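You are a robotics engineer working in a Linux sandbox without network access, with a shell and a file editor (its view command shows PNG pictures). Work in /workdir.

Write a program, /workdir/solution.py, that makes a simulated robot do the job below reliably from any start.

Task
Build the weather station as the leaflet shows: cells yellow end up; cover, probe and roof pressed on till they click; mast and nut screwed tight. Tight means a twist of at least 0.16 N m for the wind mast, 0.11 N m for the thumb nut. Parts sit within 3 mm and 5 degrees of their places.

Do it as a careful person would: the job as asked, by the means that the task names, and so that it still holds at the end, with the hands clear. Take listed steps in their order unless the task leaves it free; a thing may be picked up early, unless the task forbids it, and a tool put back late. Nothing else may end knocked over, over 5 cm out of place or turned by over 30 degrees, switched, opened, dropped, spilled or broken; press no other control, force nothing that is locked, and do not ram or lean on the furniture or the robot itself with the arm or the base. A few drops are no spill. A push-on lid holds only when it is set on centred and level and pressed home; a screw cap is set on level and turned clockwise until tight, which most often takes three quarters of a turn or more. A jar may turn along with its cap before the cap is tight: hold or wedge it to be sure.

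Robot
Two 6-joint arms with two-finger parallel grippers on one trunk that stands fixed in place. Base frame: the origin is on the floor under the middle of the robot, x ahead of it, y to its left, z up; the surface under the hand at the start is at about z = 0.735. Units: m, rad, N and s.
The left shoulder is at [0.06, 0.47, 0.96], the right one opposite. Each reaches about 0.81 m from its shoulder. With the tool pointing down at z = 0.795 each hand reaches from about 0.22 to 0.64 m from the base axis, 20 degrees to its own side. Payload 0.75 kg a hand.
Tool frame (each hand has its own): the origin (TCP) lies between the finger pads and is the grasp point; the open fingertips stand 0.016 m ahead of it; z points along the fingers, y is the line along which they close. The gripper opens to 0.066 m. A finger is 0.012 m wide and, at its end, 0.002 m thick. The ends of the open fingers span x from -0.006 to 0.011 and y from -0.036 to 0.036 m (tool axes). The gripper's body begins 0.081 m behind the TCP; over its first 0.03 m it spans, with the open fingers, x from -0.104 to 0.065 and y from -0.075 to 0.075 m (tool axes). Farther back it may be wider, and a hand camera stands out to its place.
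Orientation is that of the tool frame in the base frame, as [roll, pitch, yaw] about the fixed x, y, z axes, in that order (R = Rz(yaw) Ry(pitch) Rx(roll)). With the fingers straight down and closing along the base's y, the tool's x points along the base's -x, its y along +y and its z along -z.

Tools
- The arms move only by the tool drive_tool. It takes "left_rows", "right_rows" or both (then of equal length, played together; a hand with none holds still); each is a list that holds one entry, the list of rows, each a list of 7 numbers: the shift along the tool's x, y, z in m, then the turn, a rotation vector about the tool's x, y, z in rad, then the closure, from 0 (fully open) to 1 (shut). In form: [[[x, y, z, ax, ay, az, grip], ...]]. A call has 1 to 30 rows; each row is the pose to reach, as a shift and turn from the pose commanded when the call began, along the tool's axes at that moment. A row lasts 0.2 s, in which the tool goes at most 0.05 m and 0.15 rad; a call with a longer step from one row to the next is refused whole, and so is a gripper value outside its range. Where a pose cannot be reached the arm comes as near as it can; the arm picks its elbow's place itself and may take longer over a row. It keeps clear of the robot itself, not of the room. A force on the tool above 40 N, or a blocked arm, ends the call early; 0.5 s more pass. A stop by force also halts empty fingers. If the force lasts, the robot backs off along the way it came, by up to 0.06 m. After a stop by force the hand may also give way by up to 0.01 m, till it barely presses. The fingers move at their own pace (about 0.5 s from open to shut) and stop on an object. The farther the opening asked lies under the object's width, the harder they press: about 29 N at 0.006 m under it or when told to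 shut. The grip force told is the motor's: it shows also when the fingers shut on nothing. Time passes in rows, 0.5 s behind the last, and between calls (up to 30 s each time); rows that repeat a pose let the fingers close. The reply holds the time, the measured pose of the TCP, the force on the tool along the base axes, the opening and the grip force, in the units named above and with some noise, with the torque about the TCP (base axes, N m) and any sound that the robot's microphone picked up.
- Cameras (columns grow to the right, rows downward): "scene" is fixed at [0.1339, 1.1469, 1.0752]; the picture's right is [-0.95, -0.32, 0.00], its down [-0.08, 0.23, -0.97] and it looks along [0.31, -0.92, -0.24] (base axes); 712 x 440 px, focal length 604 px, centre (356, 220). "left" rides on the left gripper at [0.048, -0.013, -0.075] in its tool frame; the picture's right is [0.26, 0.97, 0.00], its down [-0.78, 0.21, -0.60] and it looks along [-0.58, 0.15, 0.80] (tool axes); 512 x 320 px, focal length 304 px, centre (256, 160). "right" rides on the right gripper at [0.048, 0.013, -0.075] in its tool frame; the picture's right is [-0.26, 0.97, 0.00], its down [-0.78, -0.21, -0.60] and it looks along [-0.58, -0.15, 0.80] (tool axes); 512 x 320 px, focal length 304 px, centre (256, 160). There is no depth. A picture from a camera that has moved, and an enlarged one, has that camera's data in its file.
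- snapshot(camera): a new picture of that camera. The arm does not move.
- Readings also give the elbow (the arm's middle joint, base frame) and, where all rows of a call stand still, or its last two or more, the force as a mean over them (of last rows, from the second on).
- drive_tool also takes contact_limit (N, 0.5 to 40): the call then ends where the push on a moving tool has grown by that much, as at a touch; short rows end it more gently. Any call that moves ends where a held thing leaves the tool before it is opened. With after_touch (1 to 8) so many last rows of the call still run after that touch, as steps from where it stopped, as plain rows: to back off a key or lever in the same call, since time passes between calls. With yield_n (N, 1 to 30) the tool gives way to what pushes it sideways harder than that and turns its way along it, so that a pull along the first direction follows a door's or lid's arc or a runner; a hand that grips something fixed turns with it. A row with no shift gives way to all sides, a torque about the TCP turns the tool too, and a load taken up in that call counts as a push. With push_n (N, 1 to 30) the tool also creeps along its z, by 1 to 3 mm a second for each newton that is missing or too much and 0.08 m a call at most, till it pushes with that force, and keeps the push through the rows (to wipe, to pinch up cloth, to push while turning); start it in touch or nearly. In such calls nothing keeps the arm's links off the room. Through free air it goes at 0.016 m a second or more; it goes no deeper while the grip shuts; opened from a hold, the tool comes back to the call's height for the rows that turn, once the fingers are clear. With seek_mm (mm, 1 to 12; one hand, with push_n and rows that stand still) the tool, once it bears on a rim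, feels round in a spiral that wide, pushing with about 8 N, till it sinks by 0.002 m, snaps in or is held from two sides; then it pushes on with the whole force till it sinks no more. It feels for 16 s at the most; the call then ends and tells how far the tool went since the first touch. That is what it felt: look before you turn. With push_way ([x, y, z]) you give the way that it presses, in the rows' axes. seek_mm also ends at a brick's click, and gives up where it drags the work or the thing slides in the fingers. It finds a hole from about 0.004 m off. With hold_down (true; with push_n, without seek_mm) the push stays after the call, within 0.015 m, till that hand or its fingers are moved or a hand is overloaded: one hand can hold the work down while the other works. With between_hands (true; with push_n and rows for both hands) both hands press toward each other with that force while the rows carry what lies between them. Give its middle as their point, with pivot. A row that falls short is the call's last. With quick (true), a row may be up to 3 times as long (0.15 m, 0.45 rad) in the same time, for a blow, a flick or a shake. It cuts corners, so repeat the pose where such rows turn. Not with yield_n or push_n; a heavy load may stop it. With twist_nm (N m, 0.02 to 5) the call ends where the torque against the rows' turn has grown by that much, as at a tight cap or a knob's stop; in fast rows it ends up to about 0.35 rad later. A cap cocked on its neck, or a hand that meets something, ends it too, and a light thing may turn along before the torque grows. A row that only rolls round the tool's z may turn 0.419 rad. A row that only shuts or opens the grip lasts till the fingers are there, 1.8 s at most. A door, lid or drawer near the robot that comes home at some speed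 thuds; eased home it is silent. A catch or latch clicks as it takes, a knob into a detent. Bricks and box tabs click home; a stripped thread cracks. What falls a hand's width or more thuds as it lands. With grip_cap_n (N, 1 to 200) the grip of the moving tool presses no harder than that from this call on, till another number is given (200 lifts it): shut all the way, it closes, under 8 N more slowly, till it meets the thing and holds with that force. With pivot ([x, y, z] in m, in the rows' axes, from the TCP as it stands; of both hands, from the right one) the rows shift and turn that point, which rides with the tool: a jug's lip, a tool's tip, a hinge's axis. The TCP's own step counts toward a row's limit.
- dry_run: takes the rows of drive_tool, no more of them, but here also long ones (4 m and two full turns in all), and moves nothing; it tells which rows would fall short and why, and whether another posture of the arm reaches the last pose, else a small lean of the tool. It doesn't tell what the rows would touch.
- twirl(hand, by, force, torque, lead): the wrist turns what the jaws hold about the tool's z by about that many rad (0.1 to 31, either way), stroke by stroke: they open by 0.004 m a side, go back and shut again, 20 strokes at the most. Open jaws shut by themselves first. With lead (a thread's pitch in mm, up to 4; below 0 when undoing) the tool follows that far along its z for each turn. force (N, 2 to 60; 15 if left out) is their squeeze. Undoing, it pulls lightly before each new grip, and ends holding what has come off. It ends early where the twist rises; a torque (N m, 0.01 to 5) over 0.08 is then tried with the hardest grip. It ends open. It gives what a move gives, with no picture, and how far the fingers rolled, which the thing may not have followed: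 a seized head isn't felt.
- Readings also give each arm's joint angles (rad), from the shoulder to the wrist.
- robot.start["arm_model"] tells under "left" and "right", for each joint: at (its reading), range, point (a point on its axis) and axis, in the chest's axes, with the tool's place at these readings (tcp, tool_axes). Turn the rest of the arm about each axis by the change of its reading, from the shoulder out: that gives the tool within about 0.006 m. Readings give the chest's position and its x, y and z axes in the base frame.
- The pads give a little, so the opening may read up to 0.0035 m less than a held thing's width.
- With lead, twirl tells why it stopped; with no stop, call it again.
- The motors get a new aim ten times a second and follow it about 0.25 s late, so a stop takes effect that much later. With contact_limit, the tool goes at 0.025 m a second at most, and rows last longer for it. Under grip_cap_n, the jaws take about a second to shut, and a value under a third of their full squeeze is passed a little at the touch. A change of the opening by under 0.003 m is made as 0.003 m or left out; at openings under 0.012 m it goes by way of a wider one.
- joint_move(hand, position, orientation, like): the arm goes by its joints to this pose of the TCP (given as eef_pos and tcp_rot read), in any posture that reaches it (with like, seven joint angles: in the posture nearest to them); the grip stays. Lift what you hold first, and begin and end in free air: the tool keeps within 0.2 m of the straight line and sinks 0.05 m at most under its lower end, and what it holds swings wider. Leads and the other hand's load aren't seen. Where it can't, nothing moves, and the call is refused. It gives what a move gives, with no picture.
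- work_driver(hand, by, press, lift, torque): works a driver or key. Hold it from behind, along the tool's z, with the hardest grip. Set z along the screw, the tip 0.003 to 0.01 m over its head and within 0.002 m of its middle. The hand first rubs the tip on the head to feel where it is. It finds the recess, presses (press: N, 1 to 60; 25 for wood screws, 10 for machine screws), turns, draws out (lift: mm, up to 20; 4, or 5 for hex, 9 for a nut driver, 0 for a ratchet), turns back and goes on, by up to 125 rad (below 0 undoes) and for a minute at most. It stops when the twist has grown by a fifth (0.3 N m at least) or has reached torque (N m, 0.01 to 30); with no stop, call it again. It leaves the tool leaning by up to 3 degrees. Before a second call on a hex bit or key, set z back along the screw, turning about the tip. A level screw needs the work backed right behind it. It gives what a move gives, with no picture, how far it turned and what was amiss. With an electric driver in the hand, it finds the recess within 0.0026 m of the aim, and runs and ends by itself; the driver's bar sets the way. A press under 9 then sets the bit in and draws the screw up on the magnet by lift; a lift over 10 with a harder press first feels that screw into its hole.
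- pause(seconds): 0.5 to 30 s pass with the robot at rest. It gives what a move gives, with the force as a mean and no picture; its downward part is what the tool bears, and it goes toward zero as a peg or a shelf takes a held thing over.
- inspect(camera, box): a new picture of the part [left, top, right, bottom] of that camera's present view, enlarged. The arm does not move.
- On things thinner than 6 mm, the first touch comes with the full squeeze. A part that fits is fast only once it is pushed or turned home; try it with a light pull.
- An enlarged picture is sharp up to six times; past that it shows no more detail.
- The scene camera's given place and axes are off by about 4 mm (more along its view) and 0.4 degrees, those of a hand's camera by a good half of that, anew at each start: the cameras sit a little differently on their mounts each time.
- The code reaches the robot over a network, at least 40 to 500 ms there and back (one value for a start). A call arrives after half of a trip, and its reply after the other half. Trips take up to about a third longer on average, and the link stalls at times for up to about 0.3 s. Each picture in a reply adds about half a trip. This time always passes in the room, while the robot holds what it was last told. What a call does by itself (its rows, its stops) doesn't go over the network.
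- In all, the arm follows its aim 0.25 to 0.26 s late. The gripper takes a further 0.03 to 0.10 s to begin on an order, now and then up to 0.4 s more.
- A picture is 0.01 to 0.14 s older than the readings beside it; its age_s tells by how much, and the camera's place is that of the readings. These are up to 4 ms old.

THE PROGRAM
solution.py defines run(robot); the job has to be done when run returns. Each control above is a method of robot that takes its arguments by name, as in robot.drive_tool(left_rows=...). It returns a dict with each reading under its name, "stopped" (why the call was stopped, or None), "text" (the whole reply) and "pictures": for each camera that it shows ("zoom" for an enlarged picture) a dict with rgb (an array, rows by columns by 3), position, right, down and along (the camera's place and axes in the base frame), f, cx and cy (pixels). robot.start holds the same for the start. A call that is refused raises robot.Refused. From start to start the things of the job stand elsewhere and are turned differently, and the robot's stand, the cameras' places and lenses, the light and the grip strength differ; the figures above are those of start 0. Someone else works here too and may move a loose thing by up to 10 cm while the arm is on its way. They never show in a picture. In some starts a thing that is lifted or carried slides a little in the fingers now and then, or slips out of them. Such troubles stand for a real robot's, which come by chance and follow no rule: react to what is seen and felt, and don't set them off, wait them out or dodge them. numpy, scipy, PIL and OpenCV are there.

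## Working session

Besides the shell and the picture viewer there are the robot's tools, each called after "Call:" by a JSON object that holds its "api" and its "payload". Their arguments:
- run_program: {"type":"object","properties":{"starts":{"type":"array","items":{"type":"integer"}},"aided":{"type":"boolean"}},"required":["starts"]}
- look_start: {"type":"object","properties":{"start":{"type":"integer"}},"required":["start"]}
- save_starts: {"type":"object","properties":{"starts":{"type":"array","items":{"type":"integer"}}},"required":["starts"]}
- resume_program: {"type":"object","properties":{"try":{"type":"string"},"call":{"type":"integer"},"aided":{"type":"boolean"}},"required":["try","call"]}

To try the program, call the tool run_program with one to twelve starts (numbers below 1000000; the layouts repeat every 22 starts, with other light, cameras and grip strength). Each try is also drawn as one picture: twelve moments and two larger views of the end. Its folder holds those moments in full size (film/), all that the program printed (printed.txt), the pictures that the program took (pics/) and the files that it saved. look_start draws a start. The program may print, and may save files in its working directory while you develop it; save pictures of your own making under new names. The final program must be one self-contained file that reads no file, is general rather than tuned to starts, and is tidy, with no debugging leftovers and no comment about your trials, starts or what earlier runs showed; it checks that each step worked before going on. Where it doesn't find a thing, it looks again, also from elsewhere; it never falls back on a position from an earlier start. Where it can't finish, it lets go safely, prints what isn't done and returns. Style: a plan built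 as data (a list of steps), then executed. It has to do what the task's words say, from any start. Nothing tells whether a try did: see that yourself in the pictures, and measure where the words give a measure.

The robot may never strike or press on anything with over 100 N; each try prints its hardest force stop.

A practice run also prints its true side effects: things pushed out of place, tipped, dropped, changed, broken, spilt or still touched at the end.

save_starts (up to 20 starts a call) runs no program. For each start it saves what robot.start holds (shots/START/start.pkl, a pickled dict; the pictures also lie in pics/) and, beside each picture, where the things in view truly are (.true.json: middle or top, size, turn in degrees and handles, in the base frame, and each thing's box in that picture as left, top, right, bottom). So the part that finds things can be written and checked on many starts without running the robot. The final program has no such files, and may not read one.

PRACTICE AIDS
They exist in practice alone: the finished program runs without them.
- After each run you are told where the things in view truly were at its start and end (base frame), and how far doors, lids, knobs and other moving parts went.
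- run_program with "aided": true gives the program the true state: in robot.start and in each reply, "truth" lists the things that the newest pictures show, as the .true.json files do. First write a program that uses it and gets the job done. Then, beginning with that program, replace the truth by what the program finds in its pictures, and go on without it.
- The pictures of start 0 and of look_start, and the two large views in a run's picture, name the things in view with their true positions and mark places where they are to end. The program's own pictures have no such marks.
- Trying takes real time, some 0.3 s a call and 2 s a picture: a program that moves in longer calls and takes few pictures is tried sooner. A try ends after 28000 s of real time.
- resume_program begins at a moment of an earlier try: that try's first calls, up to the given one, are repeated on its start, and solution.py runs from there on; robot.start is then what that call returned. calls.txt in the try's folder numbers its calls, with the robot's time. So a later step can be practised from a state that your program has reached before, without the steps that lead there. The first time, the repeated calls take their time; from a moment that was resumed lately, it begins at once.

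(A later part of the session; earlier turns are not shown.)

```bash
cd /workdir; cat dev/t_twist.py; cat dev/harness.py; cat dev/x_common.py; cat dev/t_parts.py; cat dev/build.py; ls runs | tail -20
```

```text
def xwind(self,step,spot,levels,most):
    thing, height = self.placed, max(self.offset(step, self.placed)[2], 0)
    hold, back, forth = widest_sweep(Site(thing.at(self.squared(step, thing, 0.0)), self.rooms(thing), spot=spot))
    note("wind", spot, hold.arm.name, hold.style.tilt / DEG, back / DEG, forth / DEG, mm(height))
    thing.T = self.squared(step, thing, height)
    self.park(hold.arm)
    arm, hand = hold.arm, self.reach(thing, hold)
    axis, share = apply(hand, PAD), (back - forth) / (2 * math.pi)
    biases={back:arm.bias,forth:arm.bias}
    def swing_to(end,T,free,**o):
        arm.bias=biases[end]
        try: arm.orbit(T,axis,end,free,**o);stop=False
        except Trouble as t: stop=True
        biases[end]=arm.bias
        off=(apply(arm.hand,PAD)-apply(T,PAD))@rot_z(arm.q[0])
        return stop,f'a={rotvec(arm.hand[:3,:3]@T[:3,:3].T)[2]/DEG:.0f} off {mm(off)} Mz {arm.torque[2]:.2f} F {np.round(arm.force@rot_z(arm.q[0]))} w {mm(arm.width)}'
    for end in (back,forth)*3: note('  idle',*swing_to(end,hand,True,**(dict(twist_nm=.05) if end==forth and 0 else {})))
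    k=0;fails=0
    for stroke in range(most):
        now = shifted(hand, -UP * min(stroke * share * PITCH, max(height-1*MM,0)))
        _,t1=swing_to(back,now,True)
        self.shut_on(thing, arm)
        stop,t2=swing_to(forth,shifted(now,-.5*MM*UP),False,twist_nm=levels[k])
        note('  STROKE',stroke,levels[k],'STOP' if stop else '',t2,'| back',t1[:32])
        arm.open_to(hold.style.opening)
        if stop:
            old=arm.read;arm.rebase();note('     rebase hop',d6(old,arm.read));k+=1;fails=0
        elif k: fails+=1
        if k==len(levels) or fails==2: break
    swing_to(0.0 if 0 else back,now,True);arm.orbit(now, axis, 0.0)
    arm.let_go()
    thing.T = self.squared(step, thing, 0.0)
def run(robot):
    b=begin(robot)
    try:
        b.take_stock(WANT)
        for step,plan in((PLAN[11],(('mast',(.06,.06,.09,.12,.16,.2,.25),24),('mast collar',(.12,.16,.2,.25,.3,.36),8))),(PLAN[15],(('nut',(.06,.06,.09,.12,.16,.2,.25),34),))):
            say('#### step',step.part);b.placed=None
            b.put_on(step);b.check(step);checkpoint(b,'on '+step.part)
            for spot,levels,most in plan:
                xwind(b,step,spot,levels,most);b.fast=True;b.check(step)
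        b.withdraw(step)
    except Exception: say(traceback.format_exc());print(traceback.format_exc()[-300:])


# ==== dev harness
import pickle,base64,time,sys,zlib,traceback
from PIL import Image
np.set_printoptions(suppress=True,precision=2,linewidth=200)
WANT=collections.Counter(cell=2,cover=1,probe=1,louvre=4,roof=1,tube=1,funnel=1,mast=1,rotor=1,ring=1,vane=1,nut=1)
class Proxy:
    def __init__(s,robot,n=0): s._r=robot;s.n=n;s.clock=0;s.start=robot.start;s.Refused=robot.Refused;s.log=open('log.txt','w',buffering=1)
    def __getattr__(s,name):
        f=getattr(s._r,name)
        def call(**k):
            s.n+=1;r=f(**k);s.clock=r.get('clock',s.clock)
            if name not in('snapshot','inspect'):
                extra=[l for l in r['text'].split('\n') if not l.startswith(('clock','left_','right_','chest','left joints','right joints','stops so far'))]
                o={a:b for a,b in k.items() if not a.endswith('_rows')}
                if extra or r.get('stopped'): say(f'  [{s.n}] {o}',r.get('stopped'),' | '.join(extra)[:400])
            return r
        return call
PX=None
def say(*a):
    t=' '.join(f'{x:.2f}' if isinstance(x,float) else str(x) for x in a)
    if PX: PX.log.write(t+'\n')
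    else: print(t)
note=say
def mm(v): return np.round(np.asarray(v)*1e3,1)
def d6(A,B): d=difference(A,B);return f'{mm(d[:3])}mm {np.round(d[3:]/DEG,1)}deg'
def state(b):
    ths=[b.mat,b.base]+b.fixtures+b.built+b.loose
    ix=lambda t:None if t is None else ths.index(t)
    return dict(things=[(t.kind,t.T,{k:v for k,v in t.__dict__.items() if k not in('kind','T','shape')}) for t in ths],fix=[ix(t) for t in b.fixtures],built=[ix(t) for t in b.built],loose=[ix(t) for t in b.loose],
      arms=[{k:(ix(v) if k=='load' else v) for k,v in a.__dict__.items() if k not in('robot','other','engaged')} for a in b.arms],n=PX.n if PX else 0)
def restore(s,robot,cls=None):
    cls=cls or globals().get('Builder',Bench);b=cls.__new__(cls);ths=[Thing(k,T) for k,T,_ in s['things']]
    for t,(_,_,e) in zip(ths,s['things']): t.__dict__.update(e)
    b.mat,b.base=ths[:2];b.fixtures,b.built,b.loose=[[ths[i] for i in s[k]] for k in('fix','built','loose')];b.chance=np.random.default_rng(0);b.arms=[]
    for d in s['arms']:
        a=Arm.__new__(Arm);a.clicked=a.adrift=False;a.engaged=None;a.drift=99;a.__dict__.update(d);a.adopt(np.r_[a.errors,np.zeros(17)][:17]);a.robot=robot;a.load=None if d['load'] is None else ths[d['load']];b.arms.append(a)
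    b.arms[0].other,b.arms[1].other=b.arms[::-1];b.placed=None;b.fast=b.upset=b.stale=False;b.surveyed=True;b.mishaps=(Trouble,robot.Refused) if robot else Trouble
    return b
def checkpoint(b,tag=''):
    pickle.dump(state(b),open(f'ck{PX.n}.pkl','wb'));say(f'== checkpoint {PX.n} {tag} real={time.time()-T0:.0f} cpu={time.process_time():.0f} sim={PX.clock:.0f}')
T0=time.time()
def overlay(v,ths,scene,g=.65):
    im=(255*(np.clip(v.rgb*v.gain,0,255)/255.)**g).astype(np.uint8)
    for th in ths:
        if v.depth(th.middle)<.03:continue
        P,N,I=outline(v,th,in_line(v.eye,th,scene),70 if th.kind!='base' else 300)
        for u in v.project(P): cv2.circle(im,(int(u[0]*16-8),int(u[1]*16-8)),14,(0,255,0) if th is ths[0] else (255,0,255),-1,shift=4)
    return im
def keep(tag,views,ths,scene):
    ims=[cv2.resize(overlay(v,ths,scene),(640,400),interpolation=cv2.INTER_AREA) for v in views]
    Image.fromarray(np.hstack(ims)).save(f'o{PX.n:04d}_{tag}.jpg',quality=88)
    pickle.dump(([(cv2.imencode('.png',v.rgb)[1],v.f,v.centre,v.T,np.packbits(v.free),v.gain) for v in views],[(t.kind,t.T,round(t.shape.solids[0].points[:,1].min()*2e3) if t.kind=='hand' else None) for t in ths+[t for t in scene if t not in ths]],len(ths)),open(f'o{PX.n:04d}_{tag}.pkl','wb'))
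def begin(robot):
    global PX
    if CK:
        s=pickle.loads(zlib.decompress(base64.b64decode(CK)));PX=Proxy(robot,s['n']);b=restore(s,PX)
        for a in b.arms:
            old=a.read;a.take(robot.start);say('resumed',a.name,d6(old,a.read),mm(a.width))
            if not a.load: a.rebase()
        return b
    PX=Proxy(robot);return Builder(PX)
MOTION=[];WAYS=[]
_play=Arm.play
def _logged(self,aims,**o):
    r=_play(self,aims,**o)
    with open('motion.pkl','ab') as f:pickle.dump((PX.n,self.name,self.shoulder,self.aim,self.read,self.force,self.torque,self.width),f)
    return r
Arm.play=_logged
import os
START=int(os.getcwd().split('start')[-1]) if 'start' in os.getcwd() else -1
_stock=Bench.take_stock
def _kept_stock(self,wanted):
    _stock(self,wanted);checkpoint(self,'stock')
Bench.take_stock=_kept_stock
def drive(robot,steps):
    b=begin(robot)
    try:
        for step in steps:
            say('#### step',PLAN.index(step),step.part)
            if not b.carry_out(step): say('GAVE UP',step.part);print('GAVE UP',step.part);break
            checkpoint(b,'done '+step.part)
        else: say('ALL DONE');print('ALL DONE')
        b.withdraw(step)
    except Exception: say(traceback.format_exc());print(traceback.format_exc()[-600:])
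SUB={0:[0,1,2,3],11:[0,1,2,9,10],2:[3,4,5,6,7,8],13:[2,9,10,11],7:[11,12,13,14,15],16:[11,12,13,14,15],18:[0,1,9,10],14:[0,1,2]}
def run(robot): drive(robot,[PLAN[k] for k in SUB.get(START,range(16))])
# usage: build.py tail.py [checkpoint.pkl]   |  build.py final
import sys,glob,base64,zlib
s=''.join(open(f).read() for f in sorted(glob.glob('src/*.py')))
if sys.argv[1]!='final':
    ck=base64.b64encode(zlib.compress(open(sys.argv[2],'rb').read())).decode() if len(sys.argv)>2 else ''
    s+=open('dev/harness.py').read()+open('dev/x_common.py').read()+f'CK={ck!r}\n'+open(sys.argv[1]).read()
compile(s,'solution.py','exec');open('solution.py','w').write(s);print(len(s.splitlines()),'lines')
029_start13
029_start14
029_start16
029_start18
029_start2
029_start7
030_start13
030_start16
030_start2
030_start7
031_start16
031_start2
031_start4
031_start5
031_start7
031_start9
032_start16
032_start2
032_start5
032_start7
```

```bash
cd /workdir; cat src/a_base.py; cat src/b_shapes.py
```

```text
"""Builds the weather station of the leaflet with two arms.

The hands first survey the table; the same pictures calibrate both arms.  Every
part is a small solid model that is fitted to the pictures, whether it lies on
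the table, sits in a hand or is already in place.  PLAN lists the steps.

Poses are 4x4 matrices in the calibrated base frame; units are m, rad, N and s.
"""
import collections
import functools
import itertools
import math
from dataclasses import dataclass, field

import cv2
import numpy as np
from scipy import ndimage
from scipy.spatial import ConvexHull, cKDTree
from scipy.spatial.transform import Rotation

MM = 0.001
DEG = math.pi / 180
UP = np.array([0.0, 0.0, 1.0])
HANDS = ("left", "right")


class Trouble(Exception):
    """A step did not work out; the message says why."""


# ------------------------------------------------------------------ geometry

def rot_x(a):
    c, s = math.cos(a), math.sin(a)
    return np.array([[1, 0, 0], [0, c, -s], [0, s, c]])


def rot_y(a):
    c, s = math.cos(a), math.sin(a)
    return np.array([[c, 0, s], [0, 1, 0], [-s, 0, c]])


def rot_z(a):
    c, s = math.cos(a), math.sin(a)
    return np.array([[c, -s, 0], [s, c, 0], [0, 0, 1]])


def rot(vector):
    return cv2.Rodrigues(np.asarray(vector, float))[0]


def rotvec(matrix):
    return Rotation.from_matrix(matrix).as_rotvec()


def pose(position=(0, 0, 0), rotation=None):
    T = np.eye(4)
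    T[:3, 3] = position
    if rotation is not None:
        T[:3, :3] = rotation
    return T


def inv(T):
    return pose(-T[:3, :3].T @ T[:3, 3], T[:3, :3].T)


def apply(T, points):
    return np.asarray(points) @ T[:3, :3].T + T[:3, 3]


def shifted(T, shift):
    T = T.copy()
    T[..., :3, 3] += shift
    return T


def turned(T, vector, about):
    """T turned by a rotation vector about a point."""
    R = rot(vector)
    return pose(about + R @ (T[:3, 3] - about), R @ T[:3, :3])


def between(A, B, share):
    turn = rotvec(B[:3, :3] @ A[:3, :3].T)
    return pose(A[:3, 3] + share * (B[:3, 3] - A[:3, 3]), rot(share * turn) @ A[:3, :3])


def difference(A, B):
    """The shift and the turn that lead from pose A to pose B."""
    return np.r_[B[:3, 3] - A[:3, 3], rotvec(B[:3, :3] @ A[:3, :3].T)]


def norm(v):
    return float(np.linalg.norm(v))


def unit(v):
    return np.asarray(v, float) / max(norm(v), 1e-12)


def swing(a, b):
    """The shortest rotation vector that takes direction a to direction b."""
    axis = np.cross(a, b)
    if norm(axis) < 1e-9:
        axis = np.cross(a, [0.6, 0.8, 0.0]) if np.dot(a, b) < 0 else axis
    return unit(axis) * math.atan2(norm(np.cross(a, b)), np.dot(a, b))


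def wrap(angle):
    return (angle + math.pi) % (2 * math.pi) - math.pi


def heading(v):
    return math.atan2(v[1], v[0])


def lean(T):
    """The angle between a pose's z axis and the vertical."""
    return math.acos(np.clip(T[2, 2], -1, 1))


def pointing(azimuth, tilt=0.0, roll=0.0):
    """Tool axes: fingers down, then tipped by `tilt` toward `azimuth`."""
    return rot_z(azimuth) @ rot_y(math.pi - tilt) @ rot_z(roll)


def skew(v):
    S = np.zeros(v.shape[:-1] + (3, 3))
    S[..., 0, 1], S[..., 0, 2], S[..., 1, 2] = -v[..., 2], v[..., 1], -v[..., 0]
    return S - np.swapaxes(S, -1, -2)


# ---------------------------------------------------------------- kinematics

PEDESTAL, UPPER_ARM, FOREARM, WRIST, ELBOW_OFFSET = 0.127, 0.30594, 0.3, 0.1997, 0.1974
# The part of each joint's range that is used; it keeps off the singular postures.
JOINT_LOW = np.array([-2.4, -1.2, 0.30, -2.3, 0.20, -2.95])
JOINT_HIGH = np.array([2.4, 1.19, 2.7, 2.3, 2.12, 2.95])
FULL_OPENING = 0.066


def arm_points(shoulder, q):
    """Elbow, wrist centre and forearm axes at joint angles q."""
    A, upper, fore = rot_z(q[0]), q[1] + ELBOW_OFFSET, q[1] + q[2]
    elbow = shoulder + UPPER_ARM * A @ [math.sin(upper), 0, math.cos(upper)]
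    wrist = elbow + FOREARM * A @ [math.sin(fore), 0, math.cos(fore)]
    return elbow, wrist, A @ rot_y(fore)


def forward(shoulder, q):
    _, wrist, R = arm_points(shoulder, q)
    R = R @ rot_z(q[3]) @ rot_y(q[4]) @ rot_z(q[5])
    return pose(wrist + WRIST * R[:, 2], R)


def inverse(shoulder, T):
    """Elbow-up joint angles for one pose or an array of them; beyond its reach the arm comes out straight."""
    x, y, z = np.moveaxis(T[..., :3, 3] - WRIST * T[..., :3, 2] - shoulder, -1, 0)
    out, base = np.hypot(x, y), np.arctan2(y, x)
    span = np.hypot(out, z)
    upper = np.arctan2(out, z) - np.arccos(np.minimum((UPPER_ARM ** 2 + span ** 2 - FOREARM ** 2) / (2 * UPPER_ARM * span), 1))
    fore = np.arctan2(out - UPPER_ARM * np.sin(upper), z - UPPER_ARM * np.cos(upper))
    (cb, cf), (sb, sf), (ex, ey, ez) = np.cos([base, fore]), np.sin([base, fore]), np.moveaxis(T[..., :3, :3], (-2, -1), (0, 1))
    ahead = cb * ex + sb * ey
    u, v, w = cf * ahead[2] - sf * ez[2], cb * ey[2] - sb * ex[2], sf * ahead + cf * ez
    return np.stack([base, upper - ELBOW_OFFSET, fore - upper + ELBOW_OFFSET,
                     np.arctan2(v, u), np.arctan2(np.hypot(u, v), w[2]), np.arctan2(w[1], -w[0])], -1)


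def joint_margin(q):
    return np.minimum(q - JOINT_LOW, JOINT_HIGH - q).min(-1)


def camera_pose(picture):
    axes = np.array([picture["right"], picture["down"], picture["along"]], float).T
    u, _, vt = np.linalg.svd(axes)
    return pose(picture["position"], u @ vt)


# -------------------------------------------------------------------- shapes

class Piece:
    """A convex solid, or (with `facing`) a flat mark seen from that side only."""

    def __init__(self, points, colour, facing=None):
        self.points, self.colour, self.facing = np.asarray(points, float), colour, facing
        self.middle = (self.points.min(0) + self.points.max(0)) / 2
        self.radius = np.linalg.norm(self.points - self.middle, axis=1).max()
        if facing is None:
            self.hull = ConvexHull(self.points)
            self.planes = np.unique(np.round(self.hull.equations, 6), axis=0)

    def entry(self, origin, rays):
        """How far along each ray the solid begins; infinite where the ray misses it."""
        slope = rays @ self.planes[:, :3].T
        slope[np.abs(slope) < 1e-12] = 1e-12
        depth = -(self.planes[:, :3] @ origin + self.planes[:, 3]) / slope
        near, far = np.where(slope < 0, depth, 0).max(1), np.where(slope > 0, depth, np.inf).min(1)
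        return np.where(near < far, near, np.inf)

    def distance(self, points):
        return (points @ self.planes[:, :3].T + self.planes[:, 3]).max(-1)

    def skin(self, spacing):
        """Points spread over the surface."""
        points = []
        for a, b, c in self.points[self.hull.simplices]:
            n, m = (math.ceil(norm(side) / spacing) + 1 for side in (b - a, c - a))
            u, v = np.meshgrid(np.linspace(0, 1, n), np.linspace(0, 1, m))
            inside = u + v <= 1 + 1e-9
            points.append(a + np.outer(u[inside], b - a) + np.outer(v[inside], c - a))
        points = np.vstack(points)
        return points[np.unique(np.round(points / spacing), axis=0, return_index=True)[1]]


def circle(radius, z, sides=40):
    a = np.linspace(0, 2 * math.pi, sides, endpoint=False)
    return np.c_[radius * np.cos(a), radius * np.sin(a), np.full(sides, z)]


def lathe(colour, *profile, at=(0, 0, 0), axes=np.eye(3), sides=40):
    """A turned piece from (radius, height) pairs; all in mm."""
    return Piece((np.vstack([circle(r, z, sides) for r, z in profile]) @ axes.T + at) * MM, colour)


def block(colour, xs, ys, zs, axes=np.eye(3)):
    return Piece(np.array(list(itertools.product(xs, ys, zs))) @ axes.T * MM, colour)


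def loft(colour, *layers):
    """A piece through rectangles, each given as (height, x range, y range) in mm."""
    return Piece(np.array([(x, y, z) for z, xs, ys in layers for x in xs for y in ys]) * MM, colour)


def rounded(colour, half_x, half_y, corner, *profile):
    """A box with round corners from (inset, height) pairs in mm."""
    rings = [circle(corner - inset, z, 16) @ rot_z(11.25 * DEG) for inset, z in profile]
    return Piece(np.vstack([c + np.sign(c) * [half_x - corner, half_y - corner, 0] for c in rings]) * MM, colour)


def hole(radius, z, at=(0, 0, 0), facing=1):
    return Piece((circle(radius, z, 24) + at) * MM, "shade", facing * UP)


class Shape:
    def __init__(self, *pieces):
        self.pieces = pieces
        self.solids = [p for p in pieces if p.facing is None]
        self.points = np.vstack([p.points for p in self.solids])
        self.middle = (self.points.min(0) + self.points.max(0)) / 2
        self.radius = np.linalg.norm(self.points - self.middle, axis=1).max()
        self.height = self.points[:, 2].max()

    def skin(self):
        return np.vstack([p.skin(3 * MM if p.radius < 0.1 else p.radius / 25) for p in self.solids])

    def distance(self, points):
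        """How far points lie outside the shape (rather too little); below zero inside."""
        return np.min([p.distance(points) for p in self.solids], 0)


def rotor_pieces():
    yield from (lathe("black", (10.8, 0), (10.8, 30)), hole(4.6, 30))
    cup = [(13.2 * math.cos(a), 13.2 * math.sin(a) - 1.2) for a in np.radians([0, 20, 40, 60, 78])]
    for A in (rot_z(k * 120 * DEG) for k in range(3)):
        yield block("black", (9, 39), (-1.7, 1.7), (12.1, 15.5), A)
        yield lathe("black", *cup, at=A @ [50.1, 0, 13.8], axes=A @ rot_x(90 * DEG), sides=20)


def vane_pieces():
    fin = ((-51.7, 0.7), (-51.7, 12.6), (-68.6, 39), (-88, 39), (-81.7, 0.7))
    return (lathe("red", (11, 0), (11, 22.7)), hole(4.6, 22.7),
            block("red", (-51.7, 43.1), (-2.2, 2.2), (2.2, 6.7)),
            lathe("steel", (2.2, 43.1), (4.8, 47.1), (4.8, 59.7), (0.5, 78),
                  at=(0, 0, 4.5), axes=rot_y(90 * DEG), sides=16),
            Piece(np.array([(x, y, z) for x, z in fin for y in (-1, 1)]) * MM, "red"))


# The sockets' places along the base, in mm.
TEMP, HOLDER, WIND, RAIN, CELL_STEP = -110, -35, 35, 110, 9.27

# Each shape stands upright on its origin.
SHAPES = {
    "cell": Shape(lathe("black", (7, 0), (7, 35)), lathe("yellow", (7, 35), (7, 47.6))),
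    "cover": Shape(rounded("blue", 23.3, 13.7, 3, (0, 0), (0, 53), (1.5, 55))),
    "probe": Shape(lathe("red", (6.8, 10), (6.8, 70), (5.3, 72)), lathe("steel", (2.8, 0), (2.8, 10), sides=20)),
    "louvre": Shape(lathe("white", (26, 0), (26, 8.1), (9, 13)), hole(7.5, 13)),
    "roof": Shape(lathe("blue", (26, 0), (26, 11), (20, 14.5), (11, 18), (2, 19))),
    "tube": Shape(lathe("grey", (17, 0), (17, 70))),
    "funnel": Shape(lathe("black", (13.5, 0), (13.5, 8.5)),
                    lathe("black", (17.7, 8.5), (17.7, 13), (26, 21.5), (26, 31))),
    "mast": Shape(lathe("black", (13.8, 10), (13.8, 26)), lathe("steel", (9, 26), (9, 98.3)),
                  lathe("steel", (3.9, 98.3), (3.9, 168), (2.7, 170)),
                  lathe("steel", (2.3, 0), (3, 0.8), (3, 10), sides=20)),
    "rotor": Shape(*rotor_pieces()),
    "ring": Shape(lathe("white", (10.2, 0), (11, 0.8), (11, 7.2), (10.2, 8)), hole(4.3, 8)),
    "vane": Shape(*vane_pieces()),
    "nut": Shape(lathe("blue", (13, 0), (13, 13.2), (11, 16))),
    "base": Shape(rounded("grey", 150, 42.4, 4, (0, 0), (0, 24), (2, 26)),
                  lathe("black", (14.8, 26), (14.8, 37.5), at=(TEMP, 0, 0)), hole(3, 37.5, (TEMP, 0, 0)),
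                  block("black", (HOLDER - 19.5, HOLDER + 19.5), (-10.3, 10.3), (26, 60)),
                  hole(7.25, 60, (HOLDER - CELL_STEP, 0, 0)), hole(7.25, 60, (HOLDER + CELL_STEP, 0, 0)),
                  lathe("black", (14.8, 26), (14.8, 37.5), at=(WIND, 0, 0)), hole(3.9, 37.5, (WIND, 0, 0)),
                  lathe("black", (21.4, 26), (21.4, 43.5), at=(RAIN, 0, 0))),
    # The mat and what belongs to it share one origin, under the base's middle.
    "mat": Shape(block("mat", (-430, 430), (-150, 150), (-9, 0))),
    "rack": Shape(block("wood", (-337, -193), (71, 109), (0, 19))),
    "stand": Shape(block("wood", (208, 242), (-17, 17), (0, 15))),
    "peg": Shape(lathe("wood", (3.5, 0), (3.5, 14), at=(176, 105, 0), sides=8)),
    "leaflet": Shape(loft("paper", (-9, (-235, 235), (168, 337)), (270, (-235, 235), (329, 337)))),
}
MAT_THICKNESS = 9 * MM
# Parts that may stand in a holder on the mat: the holder, and the part's place there in mm.
HOMES = {"probe": ("rack", (-215, 90, 6)), "mast": ("stand", (225, 0, 5)), "vane": ("peg", (176, 105, 0))}
HOLDERS = [holder for holder, _ in HOMES.values()]

FINGER_TIP = ((16, (-1.1, 8.8), (0, 1.7)), (-44, (-21.8, 20.6), (5.4, 28.5)))
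FINGER_ROOT = ((-41, (-20, 20), (5, 27)), (-48, (-22, 28), (5, 31)), (-56, (-24, 31), (5.5, 34)),
               (-66, (-24, 30), (6, 37)), (-82, (-22, 20), (7, 42)))
HAND_BODY = (block("black", (-20, 22), (-75, 75), (-112, -80)),
             block("black", (-35, 35), (-35, 35), (-235, -105)),
             loft("black", (-85, (-104, -60), (-23, 23)), (-140, (-112, -20), (-23, 23))),
             loft("black", (-70, (40, 66), (-30, 30)), (-100, (20, 66), (-30, 30))))
LIMB = Shape(block("black", (-36, 36), (-36, 36), (-30, 330)))


def fingers(colour, width, *lofts):
    """Both fingers' pieces at an opening in mm."""
    return [loft(colour, *[(z, xs, [side * (y + width / 2) for y in ys]) for z, xs, ys in layers])
            for layers in lofts for side in (1, -1)]


@functools.cache
def hand_shape(width):
    """The gripper in its tool frame at an opening in whole mm."""
    return Shape(*fingers("black", width, FINGER_TIP, FINGER_ROOT), *HAND_BODY)


class Thing:
    """A shape at a pose T."""

    def __init__(self, kind, T, shape=None):
        self.kind, self.T, self.shape = kind, T, shape or SHAPES[kind]

    @property
    def middle(self):
        return apply(self.T, self.shape.middle)

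    def at(self, T):
        return Thing(self.kind, T, self.shape)
```

```bash
cd /workdir; for s in 7 2 5; do echo "=== $s"; grep -E "wind|idle|STROKE|check|TROUBLE|step|rebase hop" runs/032_start$s/log.txt | cut -c1-170; done
```

```text
=== 7
== checkpoint 87 stock real=170 cpu=30 sim=123
#### step mast
check mast 0.75 [0.75 0.66 0.66] [-0.7  0.4  1. ] 0.08
== checkpoint 127 on mast real=327 cpu=34 sim=254
wind mast left 40.00 57.00 -57.00 0.00
  idle False a=56 off [-0.2 -2.2 -3.2] Mz -0.17 F [-24.   1.   1.] w 30.0
  idle False a=-57 off [ 0.8  1.3 -1.6] Mz 0.14 F [-24.  -1.   1.] w 30.0
  idle False a=57 off [-0.7 -0.6 -4.1] Mz 0.19 F [-1.  0.  3.] w 30.0
  idle False a=-57 off [ 0.4  0.4 -0.5] Mz 0.24 F [-24.  -0.   1.] w 30.0
  idle False a=57 off [ 0.2 -1.4 -1.5] Mz -0.14 F [-25.   1.   2.] w 30.0
  idle False a=-57 off [ 0.8  1.4 -0.3] Mz 0.19 F [-24.  -0.   1.] w 30.0
  STROKE 0 0.06  a=-57 off [1.7 1.4 1.5] Mz 0.26 F [-21.  -1.   0.] w 16.7 | back a=57 off [-0.1 -0.3 -0.3] Mz -0.
  STROKE 1 0.06  a=-57 off [3.2 2.8 0.4] Mz 0.29 F [-21.  -1.  -0.] w 16.7 | back a=57 off [-0.5  0.1 -0.8] Mz -0.
  STROKE 2 0.06  a=-57 off [2.9 1.8 0.5] Mz 0.27 F [-22.  -1.  -0.] w 16.7 | back a=57 off [ 1.1 -0.3 -0.5] Mz -0.
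  STROKE 3 0.06  a=-57 off [3.3 1.5 2.6] Mz 0.22 F [-22.  -1.   0.] w 16.5 | back a=57 off [-0.3  0.6  1.4] Mz -0.
  STROKE 4 0.06  a=-57 off [ 1.9  1.9 -0.6] Mz 0.29 F [-21.  -3.  -0.] w 16.5 | back a=57 off [ 0.5 -0.7 -2.3] Mz -0.
  STROKE 5 0.06 STOP a=-3 off [ 0.1 -0.1  1.4] Mz -0.06 F [2. 0. 3.] w 16.7 | back a=57 off [ 0.8 -0.2  1.4] Mz -0.
     rebase hop [-0.5  0.5 -0.6]mm [0.1 0.1 0. ]deg
  STROKE 6 0.06  a=-56 off [3.2 0.4 3.2] Mz 0.26 F [-22.  -0.   1.] w 16.5 | back a=57 off [0.1 1.  2. ] Mz -0.21 
  STROKE 7 0.06  a=-56 off [2.2 0.9 2.3] Mz 0.23 F [-21.  -1.   1.] w 16.5 | back a=57 off [-0.3 -0.7  1.3] Mz -0.
check mast 0.73 [0.73 0.65 0.42] [-0.1 -0.1  1.4] 0.10
wind mast collar left 51.00 18.00 -18.00 0.00
  idle False a=18 off [ 1.5  0.  -0.3] Mz -0.32 F [-21.   2.   5.] w 39.5
  idle False a=-18 off [1.  2.3 1.2] Mz 0.22 F [ 11.  -1. -10.] w 39.5
  idle False a=18 off [ 0.9  0.4 -0.6] Mz -0.29 F [-21.   1.   4.] w 39.5
  idle False a=-18 off [-0.1  0.8  0.6] Mz 0.33 F [ 15.  -2. -11.] w 39.5
  idle False a=18 off [ 0.  -0.7  0.2] Mz -0.32 F [-21.   1.   5.] w 39.5
  idle False a=-18 off [-0.  -0.1 -0.4] Mz 0.30 F [ 15.  -1. -10.] w 39.5
  STROKE 0 0.12  a=-18 off [0.6 0.2 0.3] Mz 0.42 F [12. -1. -7.] w 26.4 | back a=18 off [-0.1 -0.7 -0.8] Mz -0.
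  STROKE 1 0.12  a=-18 off [1.2 0.5 1.1] Mz 0.29 F [ 14.  -1. -10.] w 26.6 | back a=18 off [ 0.4  0.3 -0.1] Mz -0.
  STROKE 2 0.12  a=-18 off [0.8 0.2 1.1] Mz 0.29 F [14. -2. -9.] w 26.4 | back a=18 off [ 0.3 -0.2 -0.3] Mz -0.
  STROKE 3 0.12  a=-18 off [0.7 0.3 1.5] Mz 0.35 F [12. -2. -8.] w 26.4 | back a=18 off [-0.2  0.3  0.5] Mz -0.
  STROKE 4 0.12  a=-18 off [0.7 0.2 0.8] Mz 0.19 F [ 14.  -1. -11.] w 26.6 | back a=18 off [ 0.3 -0.4 -0.3] Mz -0.
  STROKE 5 0.12  a=-18 off [0.7 0.2 0.6] Mz 0.25 F [ 18.  -2. -12.] w 26.4 | back a=18 off [ 0.1  0.3 -0.5] Mz -0.
  STROKE 6 0.12  a=-18 off [0.5 0.1 1.6] Mz 0.25 F [ 11.  -2. -10.] w 26.4 | back a=18 off [ 0.1 -0.4  0.3] Mz -0.
  STROKE 7 0.12  a=-18 off [-0.   0.1  1.7] Mz 0.36 F [13. -1. -8.] w 26.4 | back a=18 off [-1.  -0.2  0.3] Mz -0.
check mast 0.78 [0.78 0.73 0.32] [-0.4 -0.3  1.4] 0.24
#### step nut
check nut 0.75 [0.75 0.67 0.65] [0.7 0.1 7.2] 2.82
== checkpoint 288 on nut real=1020 cpu=42 sim=683
wind nut left 44.00 54.00 -54.00 7.20
  idle False a=54 off [ 0.5 -2.5 -3.3] Mz -0.21 F [-23.   1.  -1.] w 38.0
  idle False a=-54 off [ 1.3  2.2 -1.1] Mz 0.17 F [-23.   1.  -3.] w 38.0
  idle False a=53 off [ 0.9 -1.3 -4.5] Mz -0.18 F [-19.   1.  -2.] w 38.0
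  idle False a=-54 off [ 0.3  0.4 -1.1] Mz 0.14 F [-20.   1.  -2.] w 38.0
  idle False a=54 off [ 1.4 -0.9 -0. ] Mz -0.21 F [-23.   0.  -3.] w 38.0
  idle False a=-54 off [-0.2  0.9 -1. ] Mz 0.23 F [-23.  -1.  -2.] w 38.0
  STROKE 0 0.06  a=-53 off [3.7 4.8 6.9] Mz 0.25 F [-19.  -0.   1.] w 24.5 | back a=54 off [ 0.2 -1.2  3.2] Mz -0.
  STROKE 1 0.06  a=-53 off [3.1 2.7 5.3] Mz 0.23 F [-19.  -0.   0.] w 24.5 | back a=54 off [1.2 0.  3.3] Mz -0.17 
  STROKE 2 0.06  a=-54 off [2.7 2.3 4.3] Mz 0.25 F [-20.  -1.  -0.] w 24.5 | back a=54 off [-0.1  0.6  1.9] Mz -0.
  STROKE 3 0.06  a=-54 off [2.7 2.1 3.1] Mz 0.21 F [-20.  -1.  -1.] w 24.5 | back a=54 off [ 0.3 -0.2 -1.8] Mz -0.
  STROKE 4 0.06 STOP a=51 off [-0.8 -1.7  1.9] Mz -0.07 F [-17.   0.  -0.] w 24.5 | back a=54 off [-0.3  0.2  0.2] Mz -0.
     rebase hop [-0.6  0.2  3.3]mm [-0.1  0.2  0.1]deg
  STROKE 5 0.06  a=-54 off [3.5 3.4 1.2] Mz 0.26 F [-20.  -0.   0.] w 24.5 | back a=54 off [0.8 0.2 0.4] Mz 0.16 F
  STROKE 6 0.06  a=-53 off [4.1 5.3 4.1] Mz 0.28 F [-19.  -1.  -1.] w 24.5 | back a=54 off [-0.6 -1.7 -0.4] Mz -0.
check nut 0.65 [0.65 0.57 0.57] [ 0.4 -0.6  6.2] 0.75
=== 2
== checkpoint 87 stock real=185 cpu=31 sim=138
#### step mast
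check mast 0.72 [0.72 0.62 0.45] [-0.7  0.2  1.3] 0.08
== checkpoint 127 on mast real=344 cpu=35 sim=276
wind mast left 20.00 63.00 -63.00 0.00
  idle False a=62 off [-0.9 -1.4 -0.6] Mz -0.10 F [-24.  -0.  -1.] w 30.0
  idle False a=-63 off [ 1.   2.1 -1.6] Mz 0.07 F [-21.  -1.   1.] w 30.0
  idle False a=62 off [ 1.4 -3.5 -1.7] Mz -0.08 F [-20.  -1.   2.] w 30.0
  idle False a=-63 off [-0.9  1.9 -2.8] Mz -0.06 F [10.  0.  1.] w 30.0
  idle False a=63 off [ 1.1 -1.9 -0.9] Mz -0.11 F [-21.  -1.   1.] w 30.0
  idle False a=-63 off [ 0.5 -0.4  1.7] Mz 0.12 F [-24.  -0.  -0.] w 30.0
  STROKE 0 0.06 STOP a=-4 off [-0.4 -2.2 -0.4] Mz -0.01 F [-4.  0.  1.] w 16.7 | back a=63 off [-0.8  1.7 -0.1] Mz -0.
     rebase hop [ 0.  -0.4  1.7]mm [-0.   0.1  0.1]deg
  STROKE 1 0.06  a=-64 off [ 0.4 -9.7  0.1] Mz 0.17 F [-22.  -3.  -2.] w 16.5 | back a=63 off [ 0.2 -0.6 -0.2] Mz -0.
  STROKE 2 0.06 STOP a=15 off [-1.4 -0.9 -1. ] Mz -0.02 F [-17.  -1.  -5.] w 16.7 | back a=63 off [-1.9  0.3 -0.8] Mz -0.
     rebase hop [ 0.3 -0.6  2.1]mm [-0.1  0.   0.1]deg
  STROKE 3 0.09  a=-64 off [ -0.9 -10.3  -0.7] Mz 0.16 F [-24.  -2.  -0.] w 16.5 | back a=63 off [ 2.4 -1.  -0.6] Mz -0.
  STROKE 4 0.09  a=-64 off [-1.5 -8.9  0.5] Mz 0.16 F [-23.  -3.  -0.] w 16.7 | back a=63 off [ 0.  -1.2  0.7] Mz -0.
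check mast 0.68 [0.68 0.61 0.39] [ 0.7 -1.1  2.3] 0.31
wind mast collar left 51.00 12.00 -12.00 0.00
  idle False a=11 off [ 0.7 -1.3  0.2] Mz -0.23 F [-13.  -0.   5.] w 39.7
  idle False a=-12 off [1.8 1.6 0.9] Mz 0.28 F [13. -1. -9.] w 39.7
  idle False a=12 off [ 1.1 -1.3 -1.7] Mz -0.25 F [-14.   1.   4.] w 39.7
  idle False a=-12 off [0.1 1.9 0.3] Mz 0.26 F [ 13.  -1. -10.] w 39.7
  idle False a=12 off [-0.3  0.6  0.6] Mz -0.28 F [-14.  -0.   6.] w 39.7
  idle False a=-12 off [-1.  -0.4  1.2] Mz 0.13 F [ 12.  -0. -10.] w 39.7
  STROKE 0 0.12  a=-12 off [ 0.7 -0.3  0.9] Mz 0.21 F [ 19.   1. -12.] w 26.6 | back a=12 off [ 0.3 -0.5 -0.6] Mz -0.
  STROKE 1 0.12  a=-12 off [1.2 0.2 1.9] Mz 0.28 F [12.  1. -8.] w 26.8 | back a=12 off [-0.6  0.5  0.9] Mz -0.
  STROKE 2 0.12  a=-12 off [ 1.  -0.1  0.4] Mz 0.25 F [ 18.   1. -12.] w 26.6 | back a=12 off [ 0.9 -1.4 -0.9] Mz -0.
  STROKE 3 0.12  a=-12 off [1.6 0.4 1.5] Mz 0.25 F [10. -1. -8.] w 26.8 | back a=12 off [-0.5  1.3  0.2] Mz -0.
  STROKE 4 0.12  a=-12 off [1.7 0.4 1.9] Mz 0.25 F [ 16.   0. -10.] w 26.8 | back a=12 off [0.3 0.2 0.8] Mz -0.24 
  STROKE 5 0.12  a=-12 off [ 0.6 -0.2  0.8] Mz 0.32 F [12. -0. -9.] w 26.6 | back a=12 off [ 0.2 -1.4 -0.5] Mz -0.
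  STROKE 6 0.12  a=-12 off [ 0.5 -0.2  0.9] Mz 0.27 F [ 14.  -0. -10.] w 26.6 | back a=12 off [-0.6 -0.2 -0.6] Mz -0.
  STROKE 7 0.12  a=-12 off [0.5 0.1 2.3] Mz 0.30 F [ 8. -1. -5.] w 26.6 | back a=12 off [-0.7  0.2  1.4] Mz -0.
check mast 0.75 [0.75 0.69 0.34] [ 0.2 -0.1  2.3] 0.26
#### step nut
check nut 0.64 [0.22 0.63 0.64] [0.3 1.  9.5] 3.14
== checkpoint 293 on nut real=1066 cpu=45 sim=698
wind nut left 28.00 60.00 -60.00 9.50
  idle False a=59 off [ 1.  -4.  -2.6] Mz -0.09 F [-21.   0.  -4.] w 37.6
  idle False a=-59 off [ 2.9  4.7 -3.8] Mz 0.01 F [-10.   1.  -1.] w 37.6
  idle False a=60 off [ 1.3 -1.4 -1. ] Mz -0.08 F [-21.   0.  -3.] w 37.6
  idle False a=-60 off [-0.1  1.6  0.3] Mz 0.13 F [-22.  -0.  -3.] w 37.6
  idle False a=60 off [ 1.4 -0.4 -1.2] Mz -0.11 F [-21.   0.  -2.] w 37.6
  idle False a=-60 off [ 0.8 -0.7  0.7] Mz 0.14 F [-21.  -0.  -4.] w 37.6
  STROKE 0 0.06 STOP a=15 off [-1. -3.  0.] Mz -0.05 F [-12.   0.  -0.] w 24.5 | back a=60 off [-0.2  1.1 -0.4] Mz -0.
     rebase hop [-0.6  0.9  0.3]mm [0.1 0.1 0. ]deg
  STROKE 1 0.06 STOP a=58 off [ 0.9 -3.2 -0.2] Mz -0.12 F [-21.   1.  -8.] w 24.9 | back a=60 off [ 0.1 -1.4 -0.3] Mz -0.
     rebase hop [-0.4  0.2  1.4]mm [-0.   0.   0.1]deg
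  STROKE 2 0.09 STOP a=33 off [-1.1 -4.3  2.8] Mz -0.11 F [-17.  -0.  -5.] w 23.9 | back a=60 off [0.1 2.3 2.1] Mz 0.03 F
     rebase hop [-0.2  0.4  1.1]mm [0.1 0.1 0.1]deg
  STROKE 3 0.12  a=-61 off [-1.5 -9.4  0.1] Mz 0.15 F [-17.  -2.  -3.] w 25.1 | back a=60 off [-0.6 -1.  -0. ] Mz -0.
  STROKE 4 0.12  a=-61 off [ -0.4 -11.3  -0. ] Mz 0.17 F [-20.  -2.  -5.] w 24.3 | back a=60 off [-0.4 -1.5 -0.4] Mz -0.
check nut 0.56 [0.56 0.51 0.53] [6.5 0.6 7.5] 1.52
=== 5
== checkpoint 87 stock real=184 cpu=30 sim=140
#### step mast
check mast 0.85 [0.85 0.83 0.83] [ 0.1 -0.2  2.4] 0.35
== checkpoint 131 on mast real=357 cpu=34 sim=291
wind mast right 20.00 66.00 -66.00 2.40
  idle False a=66 off [ 0.1 -2.4 -1.5] Mz -0.11 F [-23.  -0.  -1.] w 29.7
  idle False a=-65 off [ 0.2  0.8 -2. ] Mz 0.07 F [-23.  -0.  -0.] w 29.7
  idle False a=66 off [-0.3 -0.7 -3.7] Mz -0.09 F [-22.   1.  -0.] w 29.7
  idle False a=-66 off [-0.5  0.1 -3.4] Mz 0.06 F [-22.  -0.   0.] w 29.7
  idle False a=66 off [-0.1 -0.  -1.1] Mz -0.08 F [-23.   1.  -1.] w 29.7
  idle False a=-66 off [-0.1  0.9 -2.6] Mz 0.12 F [-23.   0.  -0.] w 29.7
  STROKE 0 0.06 STOP a=-0 off [ 0.5 -0.2 -1.3] Mz -0.05 F [-5.  1.  3.] w 16.7 | back a=66 off [ 0.2  0.2 -1.4] Mz -0.
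     rebase hop [-0.8  0.1  0.4]mm [-0.2  0.2 -0. ]deg
  STROKE 1 0.06 STOP a=27 off [-0.5 -0.2 -0.2] Mz -0.05 F [-17.   1.  -4.] w 16.7 | back a=66 off [ 0.1 -0.4 -0.8] Mz -0.
     rebase hop [-0.1 -0.5 -0.2]mm [-0.2 -0.  -0. ]deg
  STROKE 2 0.09 STOP a=1 off [-0.4 -0.2  0.4] Mz 0.00 F [-7. -0.  1.] w 16.7 | back a=66 off [-0.5 -0.6  0.6] Mz -0.
     rebase hop [-0.7 -0.4 -0.1]mm [-0.1  0.1  0.1]deg
  STROKE 3 0.12  a=-66 off [-0.1 -0.2 -1.7] Mz 0.14 F [-24.  -1.   0.] w 16.7 | back a=66 off [ 1.1 -0.1 -1.5] Mz 0.0
  STROKE 4 0.12  a=-66 off [ 0.5 -1.1  2.8] Mz -0.02 F [12. -0. 10.] w 16.7 | back a=66 off [1.5 0.2 3. ] Mz -0.10 
check mast 0.92 [0.92 0.86 0.56] [0.2 0.1 3.3] 0.36
wind mast collar right 51.00 27.00 -30.00 3.30
  idle False a=27 off [ 0.7 -0.2  0.1] Mz -0.27 F [-20.   1.   4.] w 39.6
  idle False a=-30 off [1.1 2.9 3. ] Mz 0.24 F [13. -0. -9.] w 39.6
  idle False a=27 off [0.5 1.  0.1] Mz -0.25 F [-20.   1.   5.] w 39.6
  idle False a=-30 off [1.1 0.6 0.6] Mz 0.24 F [12. -0. -9.] w 39.6
  idle False a=27 off [ 1.3 -0.8  0.6] Mz -0.18 F [-15.   1.   3.] w 39.6
  idle False a=-30 off [ 0.1 -0.8  1.3] Mz 0.24 F [13. -2. -9.] w 39.6
  STROKE 0 0.12  a=-30 off [ 0.  -0.1  0.8] Mz 0.35 F [ 7. -2. -6.] w 26.4 | back a=27 off [-0.6  0.3  0.4] Mz -0.
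  STROKE 1 0.12  a=-30 off [-0.4 -0.3 -1.2] Mz 0.35 F [ 7. -2. -6.] w 26.4 | back a=27 off [-0.3 -0.5 -1.7] Mz -0.
  STROKE 2 0.12  a=-30 off [0.7 0.2 1.1] Mz 0.33 F [13. -1. -9.] w 26.4 | back a=27 off [0.4 0.5 0.3] Mz -0.26 
  STROKE 3 0.12  a=-30 off [ 0.3 -0.   0.8] Mz 0.14 F [ 7. -1. -6.] w 26.6 | back a=27 off [-0.   0.1  0.5] Mz -0.
  STROKE 4 0.12  a=-30 off [ 0.1 -0.1  0. ] Mz 0.05 F [  9.   1. -10.] w 26.4 | back a=27 off [ 0.3  0.1 -0.5] Mz -0.
  STROKE 5 0.12  a=-30 off [0.4 0.  0.6] Mz 0.31 F [12. -1. -8.] w 26.4 | back a=27 off [0.4 0.1 0.5] Mz -0.25 
  STROKE 6 0.12  a=-30 off [ 0.  -0.3 -0.4] Mz 0.33 F [ 8. -2. -6.] w 26.6 | back a=27 off [ 0.  -0.5 -0.7] Mz -0.
  STROKE 7 0.12  a=-30 off [0.2 0.2 0.7] Mz 0.27 F [ 7. -1. -6.] w 26.4 | back a=27 off [-0.1 -0.1  0.9] Mz -0.
check mast 0.88 [0.88 0.82 0.55] [ 0.5 -0.2  2. ] 0.24
#### step nut
check nut 0.84 [0.84 0.78 0.78] [-0.1 -0.2  8.1] 4.03
== checkpoint 276 on nut real=977 cpu=42 sim=692
wind nut right 28.00 60.00 -60.00 8.10
  idle False a=60 off [ 0.6 -1.2 -1.2] Mz -0.17 F [-21.   0.  -3.] w 38.1
  idle False a=-59 off [ 1.4  1.9 -2. ] Mz -0.03 F [ 1. -0.  2.] w 38.1
  idle False a=60 off [ 1.6 -1.3 -1. ] Mz -0.18 F [-20.   1.  -2.] w 38.1
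  idle False a=-59 off [ 0.9  1.2 -0.3] Mz 0.14 F [-20.  -1.  -3.] w 38.1
  idle False a=60 off [0.2 0.4 1.2] Mz -0.16 F [-21.   1.  -3.] w 38.1
  idle False a=-60 off [ 0.2  1.6 -0.5] Mz 0.12 F [-14.   1.  -1.] w 38.1
  STROKE 0 0.06  a=-60 off [ 0.8  0.  -0.5] Mz 0.11 F [-19.   0.  -0.] w 24.9 | back a=60 off [ 0.5 -0.3 -0.8] Mz -0.
  STROKE 1 0.06  a=-60 off [ 0.6  0.9 -3.5] Mz 0.15 F [-22.  -0.  -1.] w 24.6 | back a=60 off [ 0.8 -1.3 -0.7] Mz -0.
  STROKE 2 0.06  a=-60 off [0.4 0.4 4.3] Mz 0.09 F [-19.   1.   1.] w 24.9 | back a=60 off [ 0.7 -0.4  4.4] Mz -0.
  STROKE 3 0.06 STOP a=21 off [0.1 1.1 1.6] Mz -0.06 F [-16.   1.   0.] w 24.9 | back a=60 off [0.  1.4 0.8] Mz -0.14 
     rebase hop [ 0.2 -0.4 -0.2]mm [-0.1 -0.1 -0. ]deg
  STROKE 4 0.06 STOP a=-60 off [ 0.9 -0.   1.4] Mz -0.04 F [11.  1.  5.] w 24.6 | back a=60 off [ 0.1 -0.   1.5] Mz -0.
     rebase hop [-0.4 -0.1  3.3]mm [ 0.1 -0.2 -0. ]deg
  STROKE 5 0.09  a=-60 off [ 0.5  0.4 -0.9] Mz 0.20 F [-21.   0.  -0.] w 24.6 | back a=60 off [ 0.8 -0.4 -1.2] Mz -0.
  STROKE 6 0.09  a=-60 off [ 1.  -0.4  0.2] Mz 0.15 F [-20.   0.   0.] w 25.1 | back a=60 off [-0.1  0.8  0.1] Mz -0.
check nut 0.83 [0.83 0.78 0.79] [-0.5 -0.2  5.4] 3.11
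```

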